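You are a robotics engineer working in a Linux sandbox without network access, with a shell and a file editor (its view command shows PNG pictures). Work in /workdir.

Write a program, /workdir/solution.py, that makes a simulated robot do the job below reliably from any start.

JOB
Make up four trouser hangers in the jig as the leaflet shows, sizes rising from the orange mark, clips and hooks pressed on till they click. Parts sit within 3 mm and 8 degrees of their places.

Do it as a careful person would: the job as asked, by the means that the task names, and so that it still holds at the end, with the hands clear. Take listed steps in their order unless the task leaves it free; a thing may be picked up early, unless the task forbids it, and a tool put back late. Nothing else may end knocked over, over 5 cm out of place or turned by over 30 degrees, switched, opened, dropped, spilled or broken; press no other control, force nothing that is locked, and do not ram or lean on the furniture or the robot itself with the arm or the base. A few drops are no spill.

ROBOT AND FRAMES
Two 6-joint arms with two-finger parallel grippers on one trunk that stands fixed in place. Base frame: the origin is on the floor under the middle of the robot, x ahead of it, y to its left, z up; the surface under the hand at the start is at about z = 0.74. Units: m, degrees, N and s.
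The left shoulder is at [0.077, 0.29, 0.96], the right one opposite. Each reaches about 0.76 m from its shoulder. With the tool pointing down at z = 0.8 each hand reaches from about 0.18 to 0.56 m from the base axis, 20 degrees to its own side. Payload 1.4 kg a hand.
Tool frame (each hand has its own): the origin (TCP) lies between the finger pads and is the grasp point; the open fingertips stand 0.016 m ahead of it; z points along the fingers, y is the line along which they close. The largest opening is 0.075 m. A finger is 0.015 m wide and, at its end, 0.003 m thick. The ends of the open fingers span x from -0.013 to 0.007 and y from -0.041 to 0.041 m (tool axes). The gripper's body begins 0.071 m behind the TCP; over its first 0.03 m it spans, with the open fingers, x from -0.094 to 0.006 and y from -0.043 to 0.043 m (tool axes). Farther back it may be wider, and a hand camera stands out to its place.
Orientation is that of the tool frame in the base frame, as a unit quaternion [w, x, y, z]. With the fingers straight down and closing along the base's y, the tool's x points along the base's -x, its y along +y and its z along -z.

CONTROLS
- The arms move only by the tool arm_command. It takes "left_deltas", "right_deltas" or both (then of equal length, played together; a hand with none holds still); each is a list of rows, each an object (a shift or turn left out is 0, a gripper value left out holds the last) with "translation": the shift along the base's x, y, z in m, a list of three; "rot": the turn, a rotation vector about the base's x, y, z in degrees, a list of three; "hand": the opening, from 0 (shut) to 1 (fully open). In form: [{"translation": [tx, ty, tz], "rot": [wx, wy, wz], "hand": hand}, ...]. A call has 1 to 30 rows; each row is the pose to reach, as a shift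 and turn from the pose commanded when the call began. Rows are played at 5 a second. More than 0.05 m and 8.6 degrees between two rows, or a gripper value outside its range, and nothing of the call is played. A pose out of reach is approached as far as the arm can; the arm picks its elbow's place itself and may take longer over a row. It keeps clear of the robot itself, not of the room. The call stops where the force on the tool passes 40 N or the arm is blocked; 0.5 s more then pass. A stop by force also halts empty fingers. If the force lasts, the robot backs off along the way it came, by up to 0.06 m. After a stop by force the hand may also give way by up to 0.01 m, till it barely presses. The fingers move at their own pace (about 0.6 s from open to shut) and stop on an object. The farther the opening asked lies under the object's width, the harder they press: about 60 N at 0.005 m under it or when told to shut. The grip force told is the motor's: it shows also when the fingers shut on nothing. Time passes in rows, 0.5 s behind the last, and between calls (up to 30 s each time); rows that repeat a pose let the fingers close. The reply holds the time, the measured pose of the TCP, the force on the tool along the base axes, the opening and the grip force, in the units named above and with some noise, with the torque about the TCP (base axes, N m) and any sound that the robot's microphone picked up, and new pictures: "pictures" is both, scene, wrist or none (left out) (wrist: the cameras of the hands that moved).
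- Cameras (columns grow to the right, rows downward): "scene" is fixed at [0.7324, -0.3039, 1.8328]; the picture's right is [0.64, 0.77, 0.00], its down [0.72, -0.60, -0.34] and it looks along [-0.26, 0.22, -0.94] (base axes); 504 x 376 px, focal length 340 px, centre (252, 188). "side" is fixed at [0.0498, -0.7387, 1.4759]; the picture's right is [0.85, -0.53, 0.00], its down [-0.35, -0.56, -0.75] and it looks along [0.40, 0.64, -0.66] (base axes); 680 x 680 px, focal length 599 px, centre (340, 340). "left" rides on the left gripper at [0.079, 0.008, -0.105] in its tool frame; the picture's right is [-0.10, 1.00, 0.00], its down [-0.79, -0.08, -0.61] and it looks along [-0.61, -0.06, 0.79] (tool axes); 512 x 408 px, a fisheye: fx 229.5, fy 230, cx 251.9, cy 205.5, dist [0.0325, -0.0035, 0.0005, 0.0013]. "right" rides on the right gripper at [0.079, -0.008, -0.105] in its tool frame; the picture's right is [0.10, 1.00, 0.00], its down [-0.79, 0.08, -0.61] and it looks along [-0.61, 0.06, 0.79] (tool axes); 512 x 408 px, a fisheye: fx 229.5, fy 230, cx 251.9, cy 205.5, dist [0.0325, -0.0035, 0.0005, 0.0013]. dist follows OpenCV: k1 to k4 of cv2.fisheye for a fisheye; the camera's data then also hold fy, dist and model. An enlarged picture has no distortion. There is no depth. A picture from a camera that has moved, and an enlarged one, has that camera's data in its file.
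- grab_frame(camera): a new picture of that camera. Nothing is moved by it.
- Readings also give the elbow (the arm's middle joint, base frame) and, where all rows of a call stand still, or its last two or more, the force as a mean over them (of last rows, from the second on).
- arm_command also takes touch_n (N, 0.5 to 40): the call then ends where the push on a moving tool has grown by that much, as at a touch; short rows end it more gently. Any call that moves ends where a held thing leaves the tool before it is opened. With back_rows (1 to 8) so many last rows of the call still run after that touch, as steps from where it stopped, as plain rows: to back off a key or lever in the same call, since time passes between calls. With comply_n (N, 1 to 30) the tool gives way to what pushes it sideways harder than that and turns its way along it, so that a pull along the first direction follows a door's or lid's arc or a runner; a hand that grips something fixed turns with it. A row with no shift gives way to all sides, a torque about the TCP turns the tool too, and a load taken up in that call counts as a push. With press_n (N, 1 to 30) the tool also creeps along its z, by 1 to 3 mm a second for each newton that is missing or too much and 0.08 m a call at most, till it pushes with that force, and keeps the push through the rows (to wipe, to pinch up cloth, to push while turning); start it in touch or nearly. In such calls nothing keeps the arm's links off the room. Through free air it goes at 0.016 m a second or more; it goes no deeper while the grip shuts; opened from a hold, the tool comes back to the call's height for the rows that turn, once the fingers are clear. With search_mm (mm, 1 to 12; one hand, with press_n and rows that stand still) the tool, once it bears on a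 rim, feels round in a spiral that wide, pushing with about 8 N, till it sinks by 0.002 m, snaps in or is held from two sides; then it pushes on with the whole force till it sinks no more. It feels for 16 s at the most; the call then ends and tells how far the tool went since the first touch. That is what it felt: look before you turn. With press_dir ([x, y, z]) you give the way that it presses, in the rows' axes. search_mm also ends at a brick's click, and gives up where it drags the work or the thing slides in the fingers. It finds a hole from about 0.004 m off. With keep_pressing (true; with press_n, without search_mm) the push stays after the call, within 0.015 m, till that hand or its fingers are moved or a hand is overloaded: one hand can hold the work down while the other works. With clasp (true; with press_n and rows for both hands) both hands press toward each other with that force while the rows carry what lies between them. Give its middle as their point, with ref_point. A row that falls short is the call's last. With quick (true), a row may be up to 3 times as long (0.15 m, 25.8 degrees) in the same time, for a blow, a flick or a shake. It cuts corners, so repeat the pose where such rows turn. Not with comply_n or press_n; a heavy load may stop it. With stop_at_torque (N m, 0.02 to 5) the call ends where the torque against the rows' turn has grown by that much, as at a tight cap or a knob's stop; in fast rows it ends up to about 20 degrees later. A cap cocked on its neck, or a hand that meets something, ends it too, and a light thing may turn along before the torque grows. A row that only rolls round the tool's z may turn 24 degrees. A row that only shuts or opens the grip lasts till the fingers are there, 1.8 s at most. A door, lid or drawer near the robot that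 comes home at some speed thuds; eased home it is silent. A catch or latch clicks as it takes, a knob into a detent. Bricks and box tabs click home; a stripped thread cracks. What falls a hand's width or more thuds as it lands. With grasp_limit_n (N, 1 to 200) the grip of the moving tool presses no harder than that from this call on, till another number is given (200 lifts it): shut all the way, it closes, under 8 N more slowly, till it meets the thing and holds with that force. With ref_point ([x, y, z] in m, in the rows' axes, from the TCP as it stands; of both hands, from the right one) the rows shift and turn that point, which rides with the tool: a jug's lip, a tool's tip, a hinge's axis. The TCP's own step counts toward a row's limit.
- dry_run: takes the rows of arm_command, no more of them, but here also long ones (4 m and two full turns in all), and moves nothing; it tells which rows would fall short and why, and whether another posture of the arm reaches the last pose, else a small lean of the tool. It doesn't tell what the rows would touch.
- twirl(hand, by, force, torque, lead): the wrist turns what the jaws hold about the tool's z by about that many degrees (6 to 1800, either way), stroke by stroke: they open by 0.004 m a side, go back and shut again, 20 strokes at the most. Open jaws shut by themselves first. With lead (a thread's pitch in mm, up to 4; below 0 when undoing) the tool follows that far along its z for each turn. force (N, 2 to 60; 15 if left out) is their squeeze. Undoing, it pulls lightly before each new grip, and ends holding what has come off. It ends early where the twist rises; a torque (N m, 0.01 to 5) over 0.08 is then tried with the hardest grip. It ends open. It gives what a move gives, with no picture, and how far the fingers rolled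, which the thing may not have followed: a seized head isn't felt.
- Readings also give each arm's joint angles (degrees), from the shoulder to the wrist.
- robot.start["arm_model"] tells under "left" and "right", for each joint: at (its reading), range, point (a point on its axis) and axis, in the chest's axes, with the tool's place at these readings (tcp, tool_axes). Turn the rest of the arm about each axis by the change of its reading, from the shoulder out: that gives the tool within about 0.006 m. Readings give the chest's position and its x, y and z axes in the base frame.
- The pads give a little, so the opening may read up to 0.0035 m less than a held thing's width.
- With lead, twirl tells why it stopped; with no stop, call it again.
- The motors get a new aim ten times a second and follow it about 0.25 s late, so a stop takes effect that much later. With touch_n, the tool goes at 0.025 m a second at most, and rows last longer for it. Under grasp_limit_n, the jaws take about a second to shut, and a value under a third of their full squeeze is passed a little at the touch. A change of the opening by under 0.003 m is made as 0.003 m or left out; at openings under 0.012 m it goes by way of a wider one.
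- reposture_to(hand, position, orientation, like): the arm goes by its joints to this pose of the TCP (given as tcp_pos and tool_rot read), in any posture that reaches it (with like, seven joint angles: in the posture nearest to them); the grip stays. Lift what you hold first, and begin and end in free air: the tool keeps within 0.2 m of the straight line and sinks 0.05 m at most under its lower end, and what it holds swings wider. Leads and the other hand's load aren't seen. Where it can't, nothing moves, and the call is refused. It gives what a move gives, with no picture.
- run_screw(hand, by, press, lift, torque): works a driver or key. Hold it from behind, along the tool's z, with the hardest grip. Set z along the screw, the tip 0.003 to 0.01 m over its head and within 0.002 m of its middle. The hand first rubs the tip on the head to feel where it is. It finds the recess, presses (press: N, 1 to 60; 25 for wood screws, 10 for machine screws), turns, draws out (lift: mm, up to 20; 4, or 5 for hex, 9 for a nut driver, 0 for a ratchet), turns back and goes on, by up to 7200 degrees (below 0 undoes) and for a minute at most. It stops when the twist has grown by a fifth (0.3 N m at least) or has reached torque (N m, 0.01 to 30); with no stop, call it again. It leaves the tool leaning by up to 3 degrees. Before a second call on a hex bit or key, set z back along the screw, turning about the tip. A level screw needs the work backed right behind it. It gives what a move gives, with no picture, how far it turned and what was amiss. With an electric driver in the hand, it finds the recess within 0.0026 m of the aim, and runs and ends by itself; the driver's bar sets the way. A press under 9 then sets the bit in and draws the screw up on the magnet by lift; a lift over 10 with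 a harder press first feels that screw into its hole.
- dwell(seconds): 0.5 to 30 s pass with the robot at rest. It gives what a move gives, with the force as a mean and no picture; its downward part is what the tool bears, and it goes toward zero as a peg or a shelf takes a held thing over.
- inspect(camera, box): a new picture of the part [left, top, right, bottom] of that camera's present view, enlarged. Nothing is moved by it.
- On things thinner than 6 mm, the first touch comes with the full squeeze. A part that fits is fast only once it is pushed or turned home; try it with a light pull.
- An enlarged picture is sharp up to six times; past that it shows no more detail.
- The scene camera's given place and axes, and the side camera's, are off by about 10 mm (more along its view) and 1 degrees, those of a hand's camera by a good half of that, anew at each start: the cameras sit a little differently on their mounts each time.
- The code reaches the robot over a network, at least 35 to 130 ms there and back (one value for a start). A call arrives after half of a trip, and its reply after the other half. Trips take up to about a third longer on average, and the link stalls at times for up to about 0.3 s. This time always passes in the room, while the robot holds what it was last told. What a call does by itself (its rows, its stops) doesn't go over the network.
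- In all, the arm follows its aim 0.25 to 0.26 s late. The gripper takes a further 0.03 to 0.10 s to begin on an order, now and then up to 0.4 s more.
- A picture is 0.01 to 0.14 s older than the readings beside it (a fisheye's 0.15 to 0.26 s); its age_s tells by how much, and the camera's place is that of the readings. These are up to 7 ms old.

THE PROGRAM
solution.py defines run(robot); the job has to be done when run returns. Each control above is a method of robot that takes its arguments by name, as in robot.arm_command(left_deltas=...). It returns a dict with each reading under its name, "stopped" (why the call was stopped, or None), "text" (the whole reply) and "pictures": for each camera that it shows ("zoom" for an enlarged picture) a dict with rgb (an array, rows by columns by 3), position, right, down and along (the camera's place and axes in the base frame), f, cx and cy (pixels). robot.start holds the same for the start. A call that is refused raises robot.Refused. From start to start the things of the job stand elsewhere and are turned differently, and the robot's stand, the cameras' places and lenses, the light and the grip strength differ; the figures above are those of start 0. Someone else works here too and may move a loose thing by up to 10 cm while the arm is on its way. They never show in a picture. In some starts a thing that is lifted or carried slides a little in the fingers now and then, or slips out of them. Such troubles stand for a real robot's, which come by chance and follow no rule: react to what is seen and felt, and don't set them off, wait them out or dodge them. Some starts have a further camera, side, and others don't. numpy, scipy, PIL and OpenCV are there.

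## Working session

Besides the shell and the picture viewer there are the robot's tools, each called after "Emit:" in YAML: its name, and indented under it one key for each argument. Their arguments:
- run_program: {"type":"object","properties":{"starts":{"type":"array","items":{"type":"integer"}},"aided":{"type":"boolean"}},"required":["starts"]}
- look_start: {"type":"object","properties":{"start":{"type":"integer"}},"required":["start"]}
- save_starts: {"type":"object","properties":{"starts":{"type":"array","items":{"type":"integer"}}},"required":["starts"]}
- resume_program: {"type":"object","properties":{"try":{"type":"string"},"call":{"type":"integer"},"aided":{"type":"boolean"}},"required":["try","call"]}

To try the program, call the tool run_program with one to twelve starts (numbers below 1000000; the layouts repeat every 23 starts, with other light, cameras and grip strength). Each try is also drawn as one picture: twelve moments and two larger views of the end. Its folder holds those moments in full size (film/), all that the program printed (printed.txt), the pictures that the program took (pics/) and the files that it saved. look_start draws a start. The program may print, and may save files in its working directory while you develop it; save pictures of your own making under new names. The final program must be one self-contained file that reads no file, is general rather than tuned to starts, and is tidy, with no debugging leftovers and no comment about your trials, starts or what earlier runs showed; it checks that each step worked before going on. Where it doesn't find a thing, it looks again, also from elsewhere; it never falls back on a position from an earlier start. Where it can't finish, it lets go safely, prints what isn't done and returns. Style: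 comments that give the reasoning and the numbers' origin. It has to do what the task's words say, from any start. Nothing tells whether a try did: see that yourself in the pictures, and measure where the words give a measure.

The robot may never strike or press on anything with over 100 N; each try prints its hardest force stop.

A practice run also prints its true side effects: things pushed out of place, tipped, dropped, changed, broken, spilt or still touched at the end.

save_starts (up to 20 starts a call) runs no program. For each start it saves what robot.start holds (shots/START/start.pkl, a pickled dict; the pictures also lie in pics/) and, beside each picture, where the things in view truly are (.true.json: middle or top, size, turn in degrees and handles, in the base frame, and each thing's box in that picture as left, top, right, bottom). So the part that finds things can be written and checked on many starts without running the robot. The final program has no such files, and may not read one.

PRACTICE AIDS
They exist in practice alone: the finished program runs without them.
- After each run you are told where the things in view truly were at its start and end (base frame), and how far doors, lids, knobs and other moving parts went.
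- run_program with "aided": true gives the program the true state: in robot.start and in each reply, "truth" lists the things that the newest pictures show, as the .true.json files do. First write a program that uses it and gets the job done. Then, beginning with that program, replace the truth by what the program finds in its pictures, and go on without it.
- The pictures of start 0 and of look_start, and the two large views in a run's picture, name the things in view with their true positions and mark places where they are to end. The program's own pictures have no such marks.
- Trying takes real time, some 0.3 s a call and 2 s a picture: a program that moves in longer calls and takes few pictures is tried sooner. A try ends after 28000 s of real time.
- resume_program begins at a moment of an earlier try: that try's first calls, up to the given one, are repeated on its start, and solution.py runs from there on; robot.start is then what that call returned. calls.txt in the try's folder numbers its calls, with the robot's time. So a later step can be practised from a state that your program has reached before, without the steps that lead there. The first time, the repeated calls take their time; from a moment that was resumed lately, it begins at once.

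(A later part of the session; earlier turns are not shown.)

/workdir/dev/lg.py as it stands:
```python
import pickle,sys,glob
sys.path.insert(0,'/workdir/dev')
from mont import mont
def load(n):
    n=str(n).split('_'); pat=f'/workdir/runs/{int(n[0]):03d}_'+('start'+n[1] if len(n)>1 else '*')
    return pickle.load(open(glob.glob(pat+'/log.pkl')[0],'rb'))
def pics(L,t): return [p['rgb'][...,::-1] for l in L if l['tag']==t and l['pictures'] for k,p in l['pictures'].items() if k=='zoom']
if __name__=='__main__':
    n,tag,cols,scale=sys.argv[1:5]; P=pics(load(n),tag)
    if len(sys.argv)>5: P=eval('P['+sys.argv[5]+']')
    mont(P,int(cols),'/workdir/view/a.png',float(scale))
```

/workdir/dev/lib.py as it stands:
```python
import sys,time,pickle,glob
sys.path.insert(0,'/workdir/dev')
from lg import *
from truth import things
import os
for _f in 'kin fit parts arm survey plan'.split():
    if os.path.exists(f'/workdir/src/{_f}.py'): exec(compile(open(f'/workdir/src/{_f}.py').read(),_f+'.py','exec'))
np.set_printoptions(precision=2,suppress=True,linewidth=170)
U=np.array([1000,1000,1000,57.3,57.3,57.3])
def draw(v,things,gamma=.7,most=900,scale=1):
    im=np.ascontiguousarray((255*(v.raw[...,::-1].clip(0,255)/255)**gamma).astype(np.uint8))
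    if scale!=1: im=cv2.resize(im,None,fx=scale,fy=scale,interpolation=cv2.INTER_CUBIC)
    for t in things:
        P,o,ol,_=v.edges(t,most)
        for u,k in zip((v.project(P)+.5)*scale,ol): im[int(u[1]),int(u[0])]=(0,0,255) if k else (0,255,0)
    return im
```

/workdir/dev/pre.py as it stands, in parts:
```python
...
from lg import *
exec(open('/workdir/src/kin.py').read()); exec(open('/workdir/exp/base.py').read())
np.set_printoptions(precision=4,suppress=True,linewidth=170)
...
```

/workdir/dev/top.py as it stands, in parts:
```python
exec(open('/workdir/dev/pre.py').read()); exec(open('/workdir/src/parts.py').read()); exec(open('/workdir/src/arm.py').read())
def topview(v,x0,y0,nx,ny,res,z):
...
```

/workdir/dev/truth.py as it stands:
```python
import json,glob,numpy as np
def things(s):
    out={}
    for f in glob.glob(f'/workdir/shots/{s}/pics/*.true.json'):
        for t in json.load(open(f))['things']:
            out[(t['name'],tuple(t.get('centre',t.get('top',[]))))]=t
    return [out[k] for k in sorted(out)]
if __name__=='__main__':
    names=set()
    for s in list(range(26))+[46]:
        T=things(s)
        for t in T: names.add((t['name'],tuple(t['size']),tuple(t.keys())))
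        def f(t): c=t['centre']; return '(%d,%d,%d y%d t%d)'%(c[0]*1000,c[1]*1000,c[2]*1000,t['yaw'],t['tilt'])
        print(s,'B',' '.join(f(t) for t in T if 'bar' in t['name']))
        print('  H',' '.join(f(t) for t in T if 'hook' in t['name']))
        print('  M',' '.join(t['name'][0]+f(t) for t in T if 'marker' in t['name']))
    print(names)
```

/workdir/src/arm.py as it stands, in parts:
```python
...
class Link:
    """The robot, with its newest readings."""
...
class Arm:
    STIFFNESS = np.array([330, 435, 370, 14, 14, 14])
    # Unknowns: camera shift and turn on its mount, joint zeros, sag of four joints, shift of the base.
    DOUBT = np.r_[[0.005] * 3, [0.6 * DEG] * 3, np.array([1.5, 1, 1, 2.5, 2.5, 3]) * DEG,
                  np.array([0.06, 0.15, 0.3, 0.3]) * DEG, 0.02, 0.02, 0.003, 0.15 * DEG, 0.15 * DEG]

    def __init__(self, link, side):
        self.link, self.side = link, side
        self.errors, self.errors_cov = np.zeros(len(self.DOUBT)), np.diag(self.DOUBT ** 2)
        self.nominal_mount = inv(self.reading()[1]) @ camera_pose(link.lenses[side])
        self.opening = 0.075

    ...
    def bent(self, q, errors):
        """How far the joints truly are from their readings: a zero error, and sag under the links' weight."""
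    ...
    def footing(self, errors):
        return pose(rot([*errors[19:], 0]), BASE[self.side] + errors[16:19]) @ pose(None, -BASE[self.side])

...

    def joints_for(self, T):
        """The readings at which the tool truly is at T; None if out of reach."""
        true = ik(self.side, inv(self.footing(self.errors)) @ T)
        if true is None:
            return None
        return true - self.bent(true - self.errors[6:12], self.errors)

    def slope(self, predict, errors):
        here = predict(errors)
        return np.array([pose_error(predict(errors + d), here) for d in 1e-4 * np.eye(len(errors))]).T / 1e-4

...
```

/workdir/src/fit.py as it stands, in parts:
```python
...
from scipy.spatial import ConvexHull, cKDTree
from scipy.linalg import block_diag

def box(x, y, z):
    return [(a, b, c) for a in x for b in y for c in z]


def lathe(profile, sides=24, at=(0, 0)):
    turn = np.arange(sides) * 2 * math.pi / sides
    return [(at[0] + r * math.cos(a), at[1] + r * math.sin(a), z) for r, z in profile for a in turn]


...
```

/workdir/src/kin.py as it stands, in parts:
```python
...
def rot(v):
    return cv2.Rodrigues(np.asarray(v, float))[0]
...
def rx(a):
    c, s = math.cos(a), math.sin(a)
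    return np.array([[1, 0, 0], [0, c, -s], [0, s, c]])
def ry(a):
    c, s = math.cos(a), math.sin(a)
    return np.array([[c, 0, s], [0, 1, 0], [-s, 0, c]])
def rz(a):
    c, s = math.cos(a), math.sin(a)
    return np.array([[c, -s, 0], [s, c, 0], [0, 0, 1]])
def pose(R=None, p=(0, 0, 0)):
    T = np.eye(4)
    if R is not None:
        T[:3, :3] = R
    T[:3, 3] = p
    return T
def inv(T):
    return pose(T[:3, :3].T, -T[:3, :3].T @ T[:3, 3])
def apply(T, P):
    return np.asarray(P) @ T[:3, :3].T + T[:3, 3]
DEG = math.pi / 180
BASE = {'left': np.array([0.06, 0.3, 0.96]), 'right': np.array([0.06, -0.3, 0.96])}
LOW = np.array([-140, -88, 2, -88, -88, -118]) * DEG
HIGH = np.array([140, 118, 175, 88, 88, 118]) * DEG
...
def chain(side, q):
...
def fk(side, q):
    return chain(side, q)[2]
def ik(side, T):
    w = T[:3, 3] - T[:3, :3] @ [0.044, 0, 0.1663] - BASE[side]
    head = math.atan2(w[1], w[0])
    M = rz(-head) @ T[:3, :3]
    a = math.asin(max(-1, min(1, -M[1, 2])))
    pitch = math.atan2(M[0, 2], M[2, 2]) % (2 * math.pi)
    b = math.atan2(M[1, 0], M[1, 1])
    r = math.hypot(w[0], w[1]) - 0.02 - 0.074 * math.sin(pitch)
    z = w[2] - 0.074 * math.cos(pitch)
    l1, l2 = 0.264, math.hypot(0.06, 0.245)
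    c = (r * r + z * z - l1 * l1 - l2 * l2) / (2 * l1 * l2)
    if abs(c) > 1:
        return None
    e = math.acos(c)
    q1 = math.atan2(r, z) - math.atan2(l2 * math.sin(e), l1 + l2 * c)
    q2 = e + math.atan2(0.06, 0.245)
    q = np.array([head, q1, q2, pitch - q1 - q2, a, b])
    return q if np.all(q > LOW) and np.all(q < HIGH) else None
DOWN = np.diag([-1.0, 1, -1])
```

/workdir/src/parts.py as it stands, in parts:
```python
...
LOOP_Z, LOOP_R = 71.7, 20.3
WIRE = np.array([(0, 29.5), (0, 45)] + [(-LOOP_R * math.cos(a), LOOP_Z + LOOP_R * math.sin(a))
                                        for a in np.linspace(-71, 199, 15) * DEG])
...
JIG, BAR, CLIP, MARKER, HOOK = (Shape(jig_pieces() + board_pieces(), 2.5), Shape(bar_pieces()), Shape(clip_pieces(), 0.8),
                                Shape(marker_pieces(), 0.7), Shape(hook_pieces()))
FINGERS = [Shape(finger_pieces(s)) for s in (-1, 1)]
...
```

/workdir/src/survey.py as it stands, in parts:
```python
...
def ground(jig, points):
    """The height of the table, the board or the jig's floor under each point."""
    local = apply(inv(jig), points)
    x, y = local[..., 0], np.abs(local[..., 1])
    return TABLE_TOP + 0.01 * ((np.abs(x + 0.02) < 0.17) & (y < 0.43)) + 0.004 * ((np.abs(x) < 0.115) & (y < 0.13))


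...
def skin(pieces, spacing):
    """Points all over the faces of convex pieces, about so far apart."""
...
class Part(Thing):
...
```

View /workdir/view/a.png

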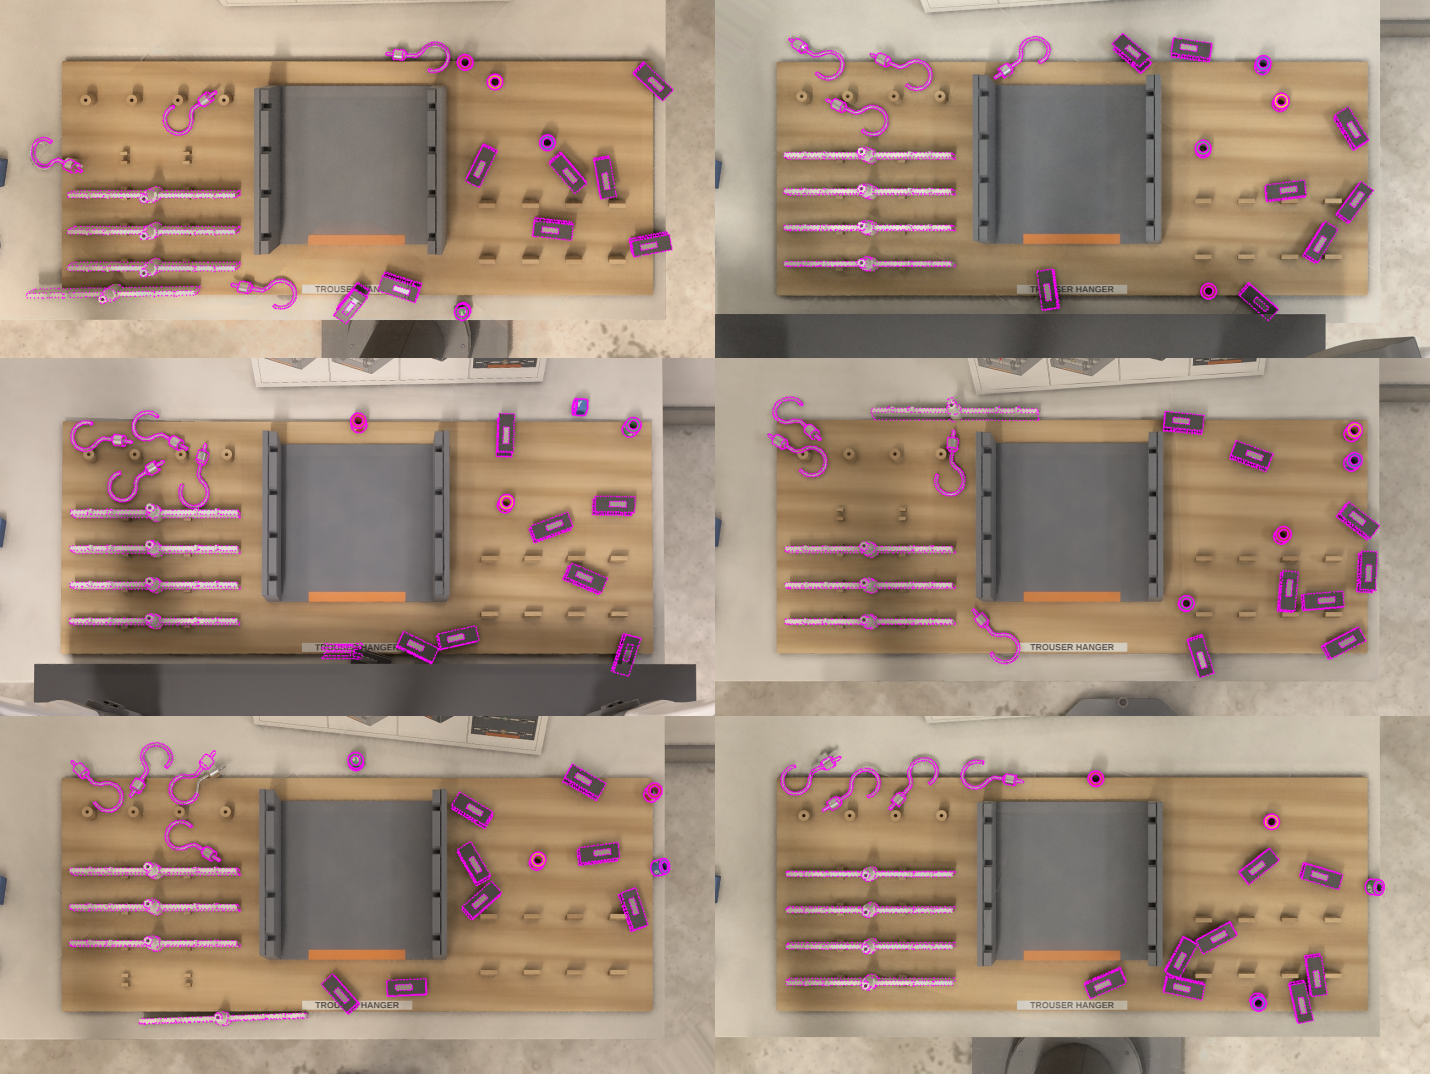

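```bash
cd /workdir && python3 - <<'E'
s=open('src/kin.py').read()
s=s.replace("""    q = np.array([head, q1, q2, pitch - q1 - q2, a, b])
    return q if np.all(q > LOW) and np.all(q < HIGH) else None""","""    return np.array([head, q1, q2, pitch - q1 - q2, a, b])""")
s=s.replace("LOW = np.array([-140, -88, 2,","LOW = np.array([-140, -88, 17,")
s+='''def leeway(q):
    """How far a posture is from the nearest joint limit, in degrees. A nearly straight elbow counts a quarter."""
    return min(((q - LOW) * [1, 1, 0.25, 1, 1, 1]).min(), (HIGH - q).min()) / DEG
def unit(v):
    return np.asarray(v) / (np.linalg.norm(v) + 1e-12)
def shifted(T, by):
    return pose(T[:3, :3], T[:3, 3] + by)
def turned(T, R, about):
    return pose(R, about - R @ about) @ T
UP = np.array([0.0, 0, 1])
'''
open('src/kin.py','w').write(s)
s=open('src/arm.py').read()
a=s.index('    def joints_for'); b=s.index('    def slope')
s=s[:a]+'''    def posture(self, T, least=3):
        """Roughly the readings at which the tool is at T; None unless it has that much leeway there."""
        q = ik(self.side, shifted(T, -self.errors[16:19]))
        if q is None or leeway(q - self.errors[6:12]) < least:
            return None
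        return q - self.errors[6:12]

    def joints_for(self, T):
        """The readings at which the tool truly is at T; None if out of reach."""
        true = ik(self.side, inv(self.footing(self.errors)) @ T)
        if true is None:
            return None
        q = true - self.bent(true - self.errors[6:12], self.errors)
        return q if leeway(q) > -1 else None

'''+s[b:]
s=s.replace("[0.6 * DEG] * 3","[0.4 * DEG] * 3")
open('src/arm.py','w').write(s)
E
cat > src/plan.py <<'E'

# ---------------------------------------------------------------- room for the hands
def hand_skin():
    """Points on a shut hand, the side each moves to as it opens, and the room each needs."""
    groups = []
    for s, finger in zip((-1, 1), FINGERS):
        tip = np.vstack([finger.pieces[0], np.array(box((-3.5, 5.5), (0, s * 2.5), (16,))) / 1000])
        groups += [(skin([piece], mm / 1000), s) for piece, mm in zip([tip, *finger.pieces[1:]], (3, 6, 10, 11))]
    body = [box((-94, 6), (-43, 43), (-90, -71)), box((-94, -70), (-22, 22), (-110, -90)),
            lathe([(29, -90), (29, -195)], 12, (-44, 0)), box((-16, 76), (-8, 8), (-129, -120)),
            [(x, y, z) for y in (-19, 19) for x, z in ((70, -123), (84, -138), (101, -125), (88, -109))]]
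    groups.append((skin([np.array(p) / 1000 for p in body], 0.011), 0))
    points = np.vstack([p for p, _ in groups])
    sides = np.concatenate([np.full(len(p), s) for p, s in groups])
    # The fingertips are placed to a millimetre; the hand's tilt adds to that farther back.
    return points, sides[:, None] * [0, 0.5, 0], 0.0006 + 0.045 * np.linalg.norm(points - [0.002, 0, 0.016], axis=1)


HAND, HAND_SIDES, HAND_ROOM = hand_skin()
TIPS = HAND[:, 2] > 0.012
JIG_SKIN = np.vstack([skin([p], 0.0025) for p in JIG.pieces if p[:, 2].max() > 0.005]
                     + [skin([np.array(p) / 1000], 0.0025) for s in (-1, 1) for p in (
                         box((s * 169 - 20, s * 170 - 20), (-430, 430), (-10, 0)), box((-190, 150), (s * 429, s * 430), (-10, 0)))])


def hand_points(T, opening):
    return apply(T, HAND + opening * HAND_SIDES)


def link_centres(side, q):
    """Centres of 50 mm balls that cover the arm from the shoulder to the wrist motors."""
    points, axes, _ = chain(side, q)
    forearm = points[2] + rz(q[0]) @ ry(q[1] + q[2]) @ [-0.06, 0, 0.04]
    return np.vstack([np.linspace(points[1], points[2], 6)[1:], np.linspace(forearm, points[3], 6),
                      points[4], points[4] - 0.045 * axes[4]])


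class Space:
    """Everything that a hand must keep off: the ground, the furniture, the fixture and some parts."""

    def __init__(self, jig, parts):
        self.jig = jig
        self.tree = cKDTree(np.vstack([apply(jig, JIG_SKIN)] + [apply(p.T, p.kind.skin) for p in parts]), balanced_tree=False)

    def gaps(self, points, most=0.025):
        local = apply(inv(self.jig), points)
        x, y, z = points.T
        # The leaflet leans back behind the board, odds and ends lie to its left, the robot's plate is before it.
        leaflet = (z - TABLE_TOP - 2.2 * (local[:, 0] - np.where(np.abs(local[:, 1] + 0.04) < 0.29, 0.205, 0.25))) / 2.4
        clutter = np.maximum(0.53 - local[:, 1], z - TABLE_TOP - 0.06)
        stand = np.maximum(x - 0.135, np.minimum(z - 0.895, np.abs(y) - 0.1))
        return np.minimum.reduce([self.tree.query(points, distance_upper_bound=most)[0],
                                  z - ground(self.jig, points), leaflet, clutter, stand])

    def room(self, T, opening):
        return (self.gaps(hand_points(T, opening), 0.016) - HAND_ROOM).min()


def arms_apart(a, qa, b, qb):
    """The room between one arm's links and the other's links and hand, and the other way round."""
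    balls = [link_centres(arm.side, q) for arm, q in ((a, qa), (b, qb))]
    hands = [hand_points(fk(arm.side, q), 0.05)[::6] for arm, q in ((a, qa), (b, qb))]
    return min(cdist(*balls).min() - 0.1, cdist(balls[0], hands[1]).min() - 0.055, cdist(balls[1], hands[0]).min() - 0.055)


# ---------------------------------------------------------------- grasps
class Hold:
    """A place to grip a part (mm): between two faces along `axis`, or, if round, anywhere across it."""

    def __init__(self, centre, axis, width, cost, fitting=None, round_=False, squares_up=False):
        self.centre, self.axis, self.width = np.array(centre) / 1000, unit(axis), width / 1000
        self.cost, self.fitting, self.round, self.squares_up = cost, fitting, round_, squares_up


X, Y, Z = np.eye(3)
BARS.holds = [Hold((0, 0, 32), Z, 12, 0, 0, round_=True)] + \
    [Hold((0, y, 12), X, 7, 0.5, 0.5) for y in (-26, 26)] + [Hold((0, y, 9), Z, 18, 0.5) for y in (-45, -28, 28, 45)]
CLIPS.holds = [Hold((0, 0, 45), Y, 22, 0, 0, squares_up=True)] + \
    [Hold((0, 0, z), axis, width, 0.2, squares_up=True) for z in (10, 24) for axis, width in ((Y, 22), (X, 17))] + \
    [Hold((0, 0, 28), Z, 56, 2.5, squares_up=True)]
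for each in MARKERS:
    each.holds = [Hold((0, 0, 9), Z, 22, 0, 0, round_=True), Hold((0, 0, 8), Z, 16, 1, squares_up=True)]
HOOKS.holds = [Hold((0, 0, 21), Z, 15, 0, 0, round_=True)] + \
    [Hold((0, 0, LOOP_Z), rx(a * DEG) @ Y, 44, 0.5) for a in (-10, 5, 20, 35, 50)] + \
    [Hold((0, *(a + b) / 2), (0, *(b - a)), 4, 2, round_=True) for a, b in zip(WIRE[::2], WIRE[1::2])]


class Grasp:
    """The tool at T, opened so far, about to take a hold; `grip` is the tool's pose in the part's frame then."""

    def __init__(self, arm, hold, T, grip, opening, cost):
        self.arm, self.hold, self.T, self.grip, self.opening, self.cost = arm, hold, T, grip, opening, cost


def closings(hold, T):
    """Directions to close along, each with the turn that the fingers give the part, and a cost."""
    axis = T[:3, :3] @ hold.axis
    level = unit(np.cross(axis, UP)) if abs(axis[2]) < 0.97 else unit(np.cross(axis, X))
    if hold.round:
        return [(rot(axis * a * DEG) @ level, np.eye(3), 0) for a in range(0, 360, 15)]
    turns = [(np.zeros(3), 0)]
    if hold.squares_up:
        turns += [(s * 16 * DEG * about, 1) for s in (-1, 1) for about in (level, np.cross(axis, level))]
    return [(s * rot(turn) @ axis, rot(turn), cost) for turn, cost in turns for s in (-1, 1)]


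def bite(point):
    """How far inside the outline of a finger pad a point of the tool's frame lies."""
    x, z = point[0], point[2]
    return min(0.007 - x, 0.0155 - z, (0.0212 - x - z) / 1.41, (x + 0.0055 + 0.83 * (0.0145 - z)) / 1.3)


def strain(q):
    """A cost for postures near a limit."""
    return 1.5 * max(0, 1 - leeway(q) / 14) ** 2


def grasps(arm, kind, T, space, fitting=False, enough=40):
    """The best ways for an arm to hold a part that lies at T (or, when `fitting`, is to be fitted there)."""
    options, spare = [], []
    for hold in kind.holds:
        base = hold.fitting if fitting else hold.cost
        centre = apply(T, hold.centre)
        for y, turn, cost in closings(hold, T) if base is not None else ():
            if abs(y[2]) > 0.55:
                continue
            down = unit(y[2] * y - UP)
            frame = np.c_[np.cross(y, down), y, down]
            for lean in range(-27, 72, 6):
                R = frame @ ry(-lean * DEG)
                tool = pose(R, centre - R @ [0.0005, 0, 0.0085])
                q = arm.posture(tool)
                if q is not None and arm.posture(shifted(tool, 0.05 * UP), 1) is not None:
                    options.append((base + cost + 5 * y[2] ** 2 + ((lean - 15) / 50) ** 2 + strain(q), hold, tool, centre, turn))
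    options.sort(key=lambda o: o[0])
    found = []
    for cost, hold, tool, centre, turn in options:
        lift = max((ground(space.jig, tips) + 0.0013 - tips[:, 2]).max()
                   for tips in (hand_points(tool, hold.width + extra)[TIPS] for extra in (0, 0.009)))
        for more in (0, 0.002, 0.004):
            at = shifted(tool, (max(lift, 0) + more) * UP)
            depth = bite(apply(inv(at), centre))
            if depth < 0.001:
                break
            grip = inv(turned(T, turn, centre)) @ at
            if own_room(kind, grip, hold.width + 0.005) < 0:
                continue
            room = min(space.room(at, hold.width + 0.009), space.room(at, hold.width))
            if room < -0.004:
                break
            if room > 0:
                wide = min(0.075, hold.width + 0.018)
                roomy = not fitting and space.room(at, wide + 0.003) > 0 and own_room(kind, inv(T) @ at, wide) > 0
                opening = wide if roomy else hold.width + 0.009
                if own_room(kind, inv(T) @ at, opening) > 0:
                    sideways = min(space.room(shifted(at, 0.004 * UP), opening), 0.003)
                    cost += 0.3 * (not roomy) + 0.5 * max(0, 4.5 - depth * 1000) + 0.3 * (3 - sideways * 1000)
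                    found.append(Grasp(arm, hold, at, grip, opening, cost))
                break
        if len(found) >= enough:
            break
    return sorted(found, key=lambda g: g.cost)


def own_room(kind, grip, opening):
    """The room between the hand and the part that it is round."""
    return (kind.tree.query(hand_points(grip, opening), distance_upper_bound=0.012)[0] - np.minimum(HAND_ROOM, 0.003)).min()


for each in KINDS:
    each.tree = cKDTree(each.skin)
BARS.twins = CLIPS.twins = [np.eye(4), pose(rz(math.pi))]
HOOKS.twins = [np.eye(4)]
for each in MARKERS:
    each.twins = [pose(rz(a * DEG)) for a in range(0, 360, 15)]


def backed(T, distance):
    return shifted(T, -distance * T[:3, 2])


def passes(kind, grip, width, wanted):
    """Of the wanted grasps, those that a second hand can take while the first holds the part by `grip`."""
    tree = cKDTree(np.vstack([hand_points(backed(grip, back), width + extra) for back, extra in ((0, 0), (0, 0.01), (0.02, 0.01))]),
                   balanced_tree=False)
    for grasp in wanted:
        for twin in kind.twins:
            other, opening = twin @ grasp.grip, min(0.075, grasp.hold.width + 0.014)
            if all((tree.query(hand_points(backed(other, back), gap), distance_upper_bound=0.03)[0] > 0.002 + 2.5 * HAND_ROOM).all()
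                   and (not back or own_room(kind, backed(other, back), gap) > 0)
                   for back, gap in ((0, grasp.hold.width), (0, opening), (0.012, opening), (0.025, opening))):
                yield Grasp(grasp.arm, grasp.hold, grasp.T, other, opening, grasp.cost)
E
sed -i 's/^from scipy.linalg import block_diag/from scipy.linalg import block_diag\nfrom scipy.spatial.distance import cdist/' src/fit.py
cat > dev/p1.py <<'E'
exec(open('/workdir/dev/lib.py').read())
class R_: start=pickle.load(open('/workdir/shots/0/start.pkl','rb'))
link=Link(R_); link.lenses=R_.start['pictures']; A=[Arm(link,s) for s in('left','right')]
def layout(s):
    J,F=pickle.load(open(f'/workdir/dev/found{s}.pkl','rb')); K={k.name:k for k in KINDS}
    d=np.r_[np.round((J[:2,3]-[.38,-.085])/.05)*.05+[.38,-.085]-J[:2,3],0]
    return shifted(J,d),[Part(K[n],shifted(T,d)) for n,T in F]
def desc(g):
    if not g: return '--'
    T=g[0].T; return '%.1f/%d(y%d l%d)'%(g[0].cost,len(g),math.atan2(-T[0,1],T[1,1])/DEG,-math.asin(T[2,0])/DEG)
if __name__=='__main__':
  for jx,jy in((.38,-.085),(.53,.115),(.53,-.035),(.48,.015)):
    J=pose(None,(jx,jy,.749)); placed=[]; print(jx,jy)
    for kind,y,z,up in((BARS,0,.041,0),(CLIPS,.079,.018,.01),(CLIPS,-.079,.018,.01),(MARKERS[0],0,.063,.002),(HOOKS,0,.067,0)):
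        o=kind.name[:4]; t0=time.time()
        for x in(.09,.03,-.03,-.09):
            T=J@pose(None,(x,y,z)); sp=Space(J,placed)
            if abs(x)>.05 or kind is HOOKS: o+=' | '+' '.join(desc(grasps(a,kind,shifted(T,up*UP),sp,True,12)) for a in A)
            placed.append(Part(kind,T))
        print(' ',o,round(time.time()-t0,1))
E
python3 dev/p1.py
```

```text
0.38 -0.085
  bar | 0.4/12(y-45 l32) 0.3/12(y0 l14) | 0.3/12(y0 l14) 0.3/12(y0 l14) 0.2
  clip | 0.4/12(y0 l20) 0.3/12(y0 l20) | 0.3/12(y0 l14) 0.3/12(y0 l14) 0.3
  clip | 1.2/12(y0 l50) 0.3/12(y0 l14) | 0.6/12(y0 l20) 0.3/12(y0 l14) 0.3
  yell | 0.4/12(y-45 l32) 0.3/12(y0 l14) | 0.3/12(y0 l14) 0.3/12(y0 l14) 0.2
  hook | 0.5/12(y-75 l32) 0.3/12(y74 l14) | 0.4/12(y-75 l26) 0.3/12(y74 l14) | 0.3/12(y-90 l20) 0.3/12(y74 l14) | 0.3/12(y-105 l14) 0.3/12(y74 l14) 1.5
0.53 0.115
  bar | 0.5/12(y-15 l38) 1.3/9(y29 l56) | 0.3/12(y0 l14) 0.4/12(y44 l32) 0.2
  clip | 0.5/12(y0 l32) -- | 0.3/12(y0 l14) 1.4/12(y0 l56) 0.2
  clip | 0.7/12(y0 l44) 1.1/12(y0 l50) | 0.3/12(y0 l14) 0.3/12(y0 l20) 0.3
  yell | 0.5/12(y-15 l38) 1.5/4(y14 l62) | 0.3/12(y0 l14) 0.4/12(y44 l32) 0.2
  hook | 1.1/5(y-75 l50) 2.3/1(y14 l68) | 0.5/12(y-75 l32) 1.2/9(y74 l56) | 0.3/12(y-75 l20) 0.7/12(y74 l44) | 0.3/12(y74 l14) 0.5/12(y74 l32) 1.4
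0.53 -0.035
  bar | 0.9/12(y-30 l50) 0.7/12(y29 l44) | 0.3/12(y-45 l20) 0.3/12(y0 l14) 0.2
  clip | 0.7/12(y0 l44) 1.3/12(y0 l50) | 0.3/12(y0 l14) 0.4/12(y0 l26) 0.3
  clip | 2.3/5(y0 l68) 0.5/12(y0 l38) | 0.6/12(y0 l38) 0.3/12(y0 l14) 0.3
  yell | 0.9/12(y-30 l50) 0.7/12(y29 l44) | 0.3/12(y-45 l20) 0.3/12(y0 l14) 0.3
  hook | 1.5/4(y-75 l62) 1.2/5(y74 l56) | 0.8/12(y-75 l44) 0.6/12(y74 l38) | 0.5/12(y-75 l32) 0.4/12(y74 l26) | 0.3/12(y-75 l20) 0.3/12(y74 l14) 1.6
0.48 0.015
  bar | 0.5/12(y-30 l32) 0.6/12(y29 l38) | 0.3/12(y0 l14) 0.3/12(y0 l14) 0.2
  clip | 0.4/12(y0 l32) 1.2/12(y0 l50) | 0.3/12(y0 l14) 0.4/12(y0 l26) 0.3
  clip | 0.9/12(y0 l50) 0.5/12(y0 l32) | 0.3/12(y0 l20) 0.3/12(y0 l14) 0.3
  yell | 0.5/12(y-30 l32) 0.6/12(y29 l38) | 0.3/12(y0 l14) 0.3/12(y0 l14) 0.2
  hook | 0.7/11(y-75 l44) 0.8/9(y74 l44) | 0.4/12(y-75 l32) 0.5/12(y74 l32) | 0.3/12(y-75 l20) 0.3/12(y74 l20) | 0.3/12(y-105 l14) 0.3/12(y74 l14) 1.7
```

```bash
cd /workdir && ls -la . src dev exp && wc -l src/*.py
```

```text
.:
total 76
drwxr-xr-x 10 agent agent  4096 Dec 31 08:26 .
drwxr-xr-x 22 root  root   4096 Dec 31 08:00 ..
drwxr-xr-x  2 agent agent  4096 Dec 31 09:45 dev
drwxr-xr-x  2 agent agent  4096 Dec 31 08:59 exp
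drwxr-xr-x  2 agent agent  4096 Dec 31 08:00 pics
drwxr-xr-x 35 agent agent  4096 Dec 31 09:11 runs
drwxr-xr-x 29 agent agent  4096 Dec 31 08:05 shots
-rw-r--r--  1 agent agent 31235 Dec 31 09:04 solution.py
drwxr-xr-x  2 agent agent  4096 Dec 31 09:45 src
drwxr-xr-x  3 agent agent  4096 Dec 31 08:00 start0
drwxr-xr-x  2 agent agent  4096 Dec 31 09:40 view

dev:
total 185744
drwxr-xr-x  2 agent agent      4096 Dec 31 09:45 .
drwxr-xr-x 10 agent agent      4096 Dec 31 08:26 ..
-rw-r--r--  1 agent agent      1508 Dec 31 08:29 P.pkl
-rw-r--r--  1 agent agent      2336 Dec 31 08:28 bundle.py
-rw-r--r--  1 agent agent      3126 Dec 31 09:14 fing.py
-rw-r--r--  1 agent agent      3662 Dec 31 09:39 found0.pkl
-rw-r--r--  1 agent agent      3662 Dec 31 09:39 found1.pkl
-rw-r--r--  1 agent agent      3662 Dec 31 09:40 found10.pkl
-rw-r--r--  1 agent agent      3662 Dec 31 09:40 found11.pkl
-rw-r--r--  1 agent agent      3662 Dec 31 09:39 found12.pkl
-rw-r--r--  1 agent agent      3662 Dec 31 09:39 found13.pkl
-rw-r--r--  1 agent agent      3662 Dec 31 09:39 found14.pkl
-rw-r--r--  1 agent agent      3662 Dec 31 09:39 found15.pkl
-rw-r--r--  1 agent agent      3662 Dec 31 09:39 found16.pkl
-rw-r--r--  1 agent agent      3662 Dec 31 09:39 found17.pkl
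-rw-r--r--  1 agent agent      3662 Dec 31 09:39 found18.pkl
-rw-r--r--  1 agent agent      3662 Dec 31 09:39 found19.pkl
-rw-r--r--  1 agent agent      3662 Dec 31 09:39 found2.pkl
-rw-r--r--  1 agent agent      3662 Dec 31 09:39 found20.pkl
-rw-r--r--  1 agent agent      3662 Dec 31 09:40 found21.pkl
-rw-r--r--  1 agent agent      3662 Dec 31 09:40 found22.pkl
-rw-r--r--  1 agent agent      3662 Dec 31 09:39 found3.pkl
-rw-r--r--  1 agent agent      3662 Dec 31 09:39 found4.pkl
-rw-r--r--  1 agent agent      3308 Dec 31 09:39 found5.pkl
-rw-r--r--  1 agent agent      3662 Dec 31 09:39 found6.pkl
-rw-r--r--  1 agent agent      3662 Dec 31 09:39 found7.pkl
-rw-r--r--  1 agent agent      3662 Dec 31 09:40 found8.pkl
-rw-r--r--  1 agent agent      3662 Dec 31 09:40 found9.pkl
-rw-r--r--  1 agent agent      7716 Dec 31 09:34 frames.pkl
-rw-r--r--  1 agent agent       579 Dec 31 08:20 lg.py
-rw-r--r--  1 agent agent       787 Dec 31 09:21 lib.py
-rw-r--r--  1 agent agent       672 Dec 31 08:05 mont.py
-rw-r--r--  1 agent agent      1206 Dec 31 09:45 p1.py
-rw-r--r--  1 agent agent      1837 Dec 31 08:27 pre.py
-rw-r--r--  1 agent agent      2793 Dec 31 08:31 pshapes.py
-rw-r--r--  1 agent agent      1121 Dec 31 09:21 s1.py
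-rw-r--r--  1 agent agent      1318 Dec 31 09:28 s2.py
-rw-r--r--  1 agent agent       709 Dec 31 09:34 s3.py
-rw-r--r--  1 agent agent       615 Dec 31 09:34 s4.py
-rw-r--r--  1 agent agent       673 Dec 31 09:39 s5.py
-rw-r--r--  1 agent agent 190010837 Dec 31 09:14 survey.pkl
-rw-r--r--  1 agent agent       746 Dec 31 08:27 t1.py
-rw-r--r--  1 agent agent      2409 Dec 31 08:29 t2.py
-rw-r--r--  1 agent agent      2097 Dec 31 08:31 t3.py
-rw-r--r--  1 agent agent      1086 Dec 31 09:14 top.py
-rw-r--r--  1 agent agent       802 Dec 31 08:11 truth.py

exp:
total 44
drwxr-xr-x  2 agent agent 4096 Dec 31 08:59 .
drwxr-xr-x 10 agent agent 4096 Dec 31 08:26 ..
-rw-r--r--  1 agent agent 3827 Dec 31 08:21 base.py
-rw-r--r--  1 agent agent 3003 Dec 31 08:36 base2.py
-rw-r--r--  1 agent agent 1901 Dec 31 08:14 e1.py
-rw-r--r--  1 agent agent 2171 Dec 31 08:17 e2.py
-rw-r--r--  1 agent agent  787 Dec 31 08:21 e3.py
-rw-r--r--  1 agent agent 1567 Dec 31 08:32 e4.py
-rw-r--r--  1 agent agent  600 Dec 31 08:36 e5.py
-rw-r--r--  1 agent agent  983 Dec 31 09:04 e6.py
-rw-r--r--  1 agent agent 1039 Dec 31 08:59 e7.py

src:
total 68
drwxr-xr-x  2 agent agent  4096 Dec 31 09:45 .
drwxr-xr-x 10 agent agent  4096 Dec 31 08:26 ..
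-rw-r--r--  1 agent agent  9008 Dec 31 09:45 arm.py
-rw-r--r--  1 agent agent 13210 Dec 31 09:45 fit.py
-rw-r--r--  1 agent agent  2824 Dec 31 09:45 kin.py
-rw-r--r--  1 agent agent  3645 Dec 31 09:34 parts.py
-rw-r--r--  1 agent agent  9905 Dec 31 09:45 plan.py
-rw-r--r--  1 agent agent 12248 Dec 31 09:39 survey.py
  192 src/arm.py
  258 src/fit.py
   75 src/kin.py
   74 src/parts.py
  192 src/plan.py
  254 src/survey.py
 1045 total
```

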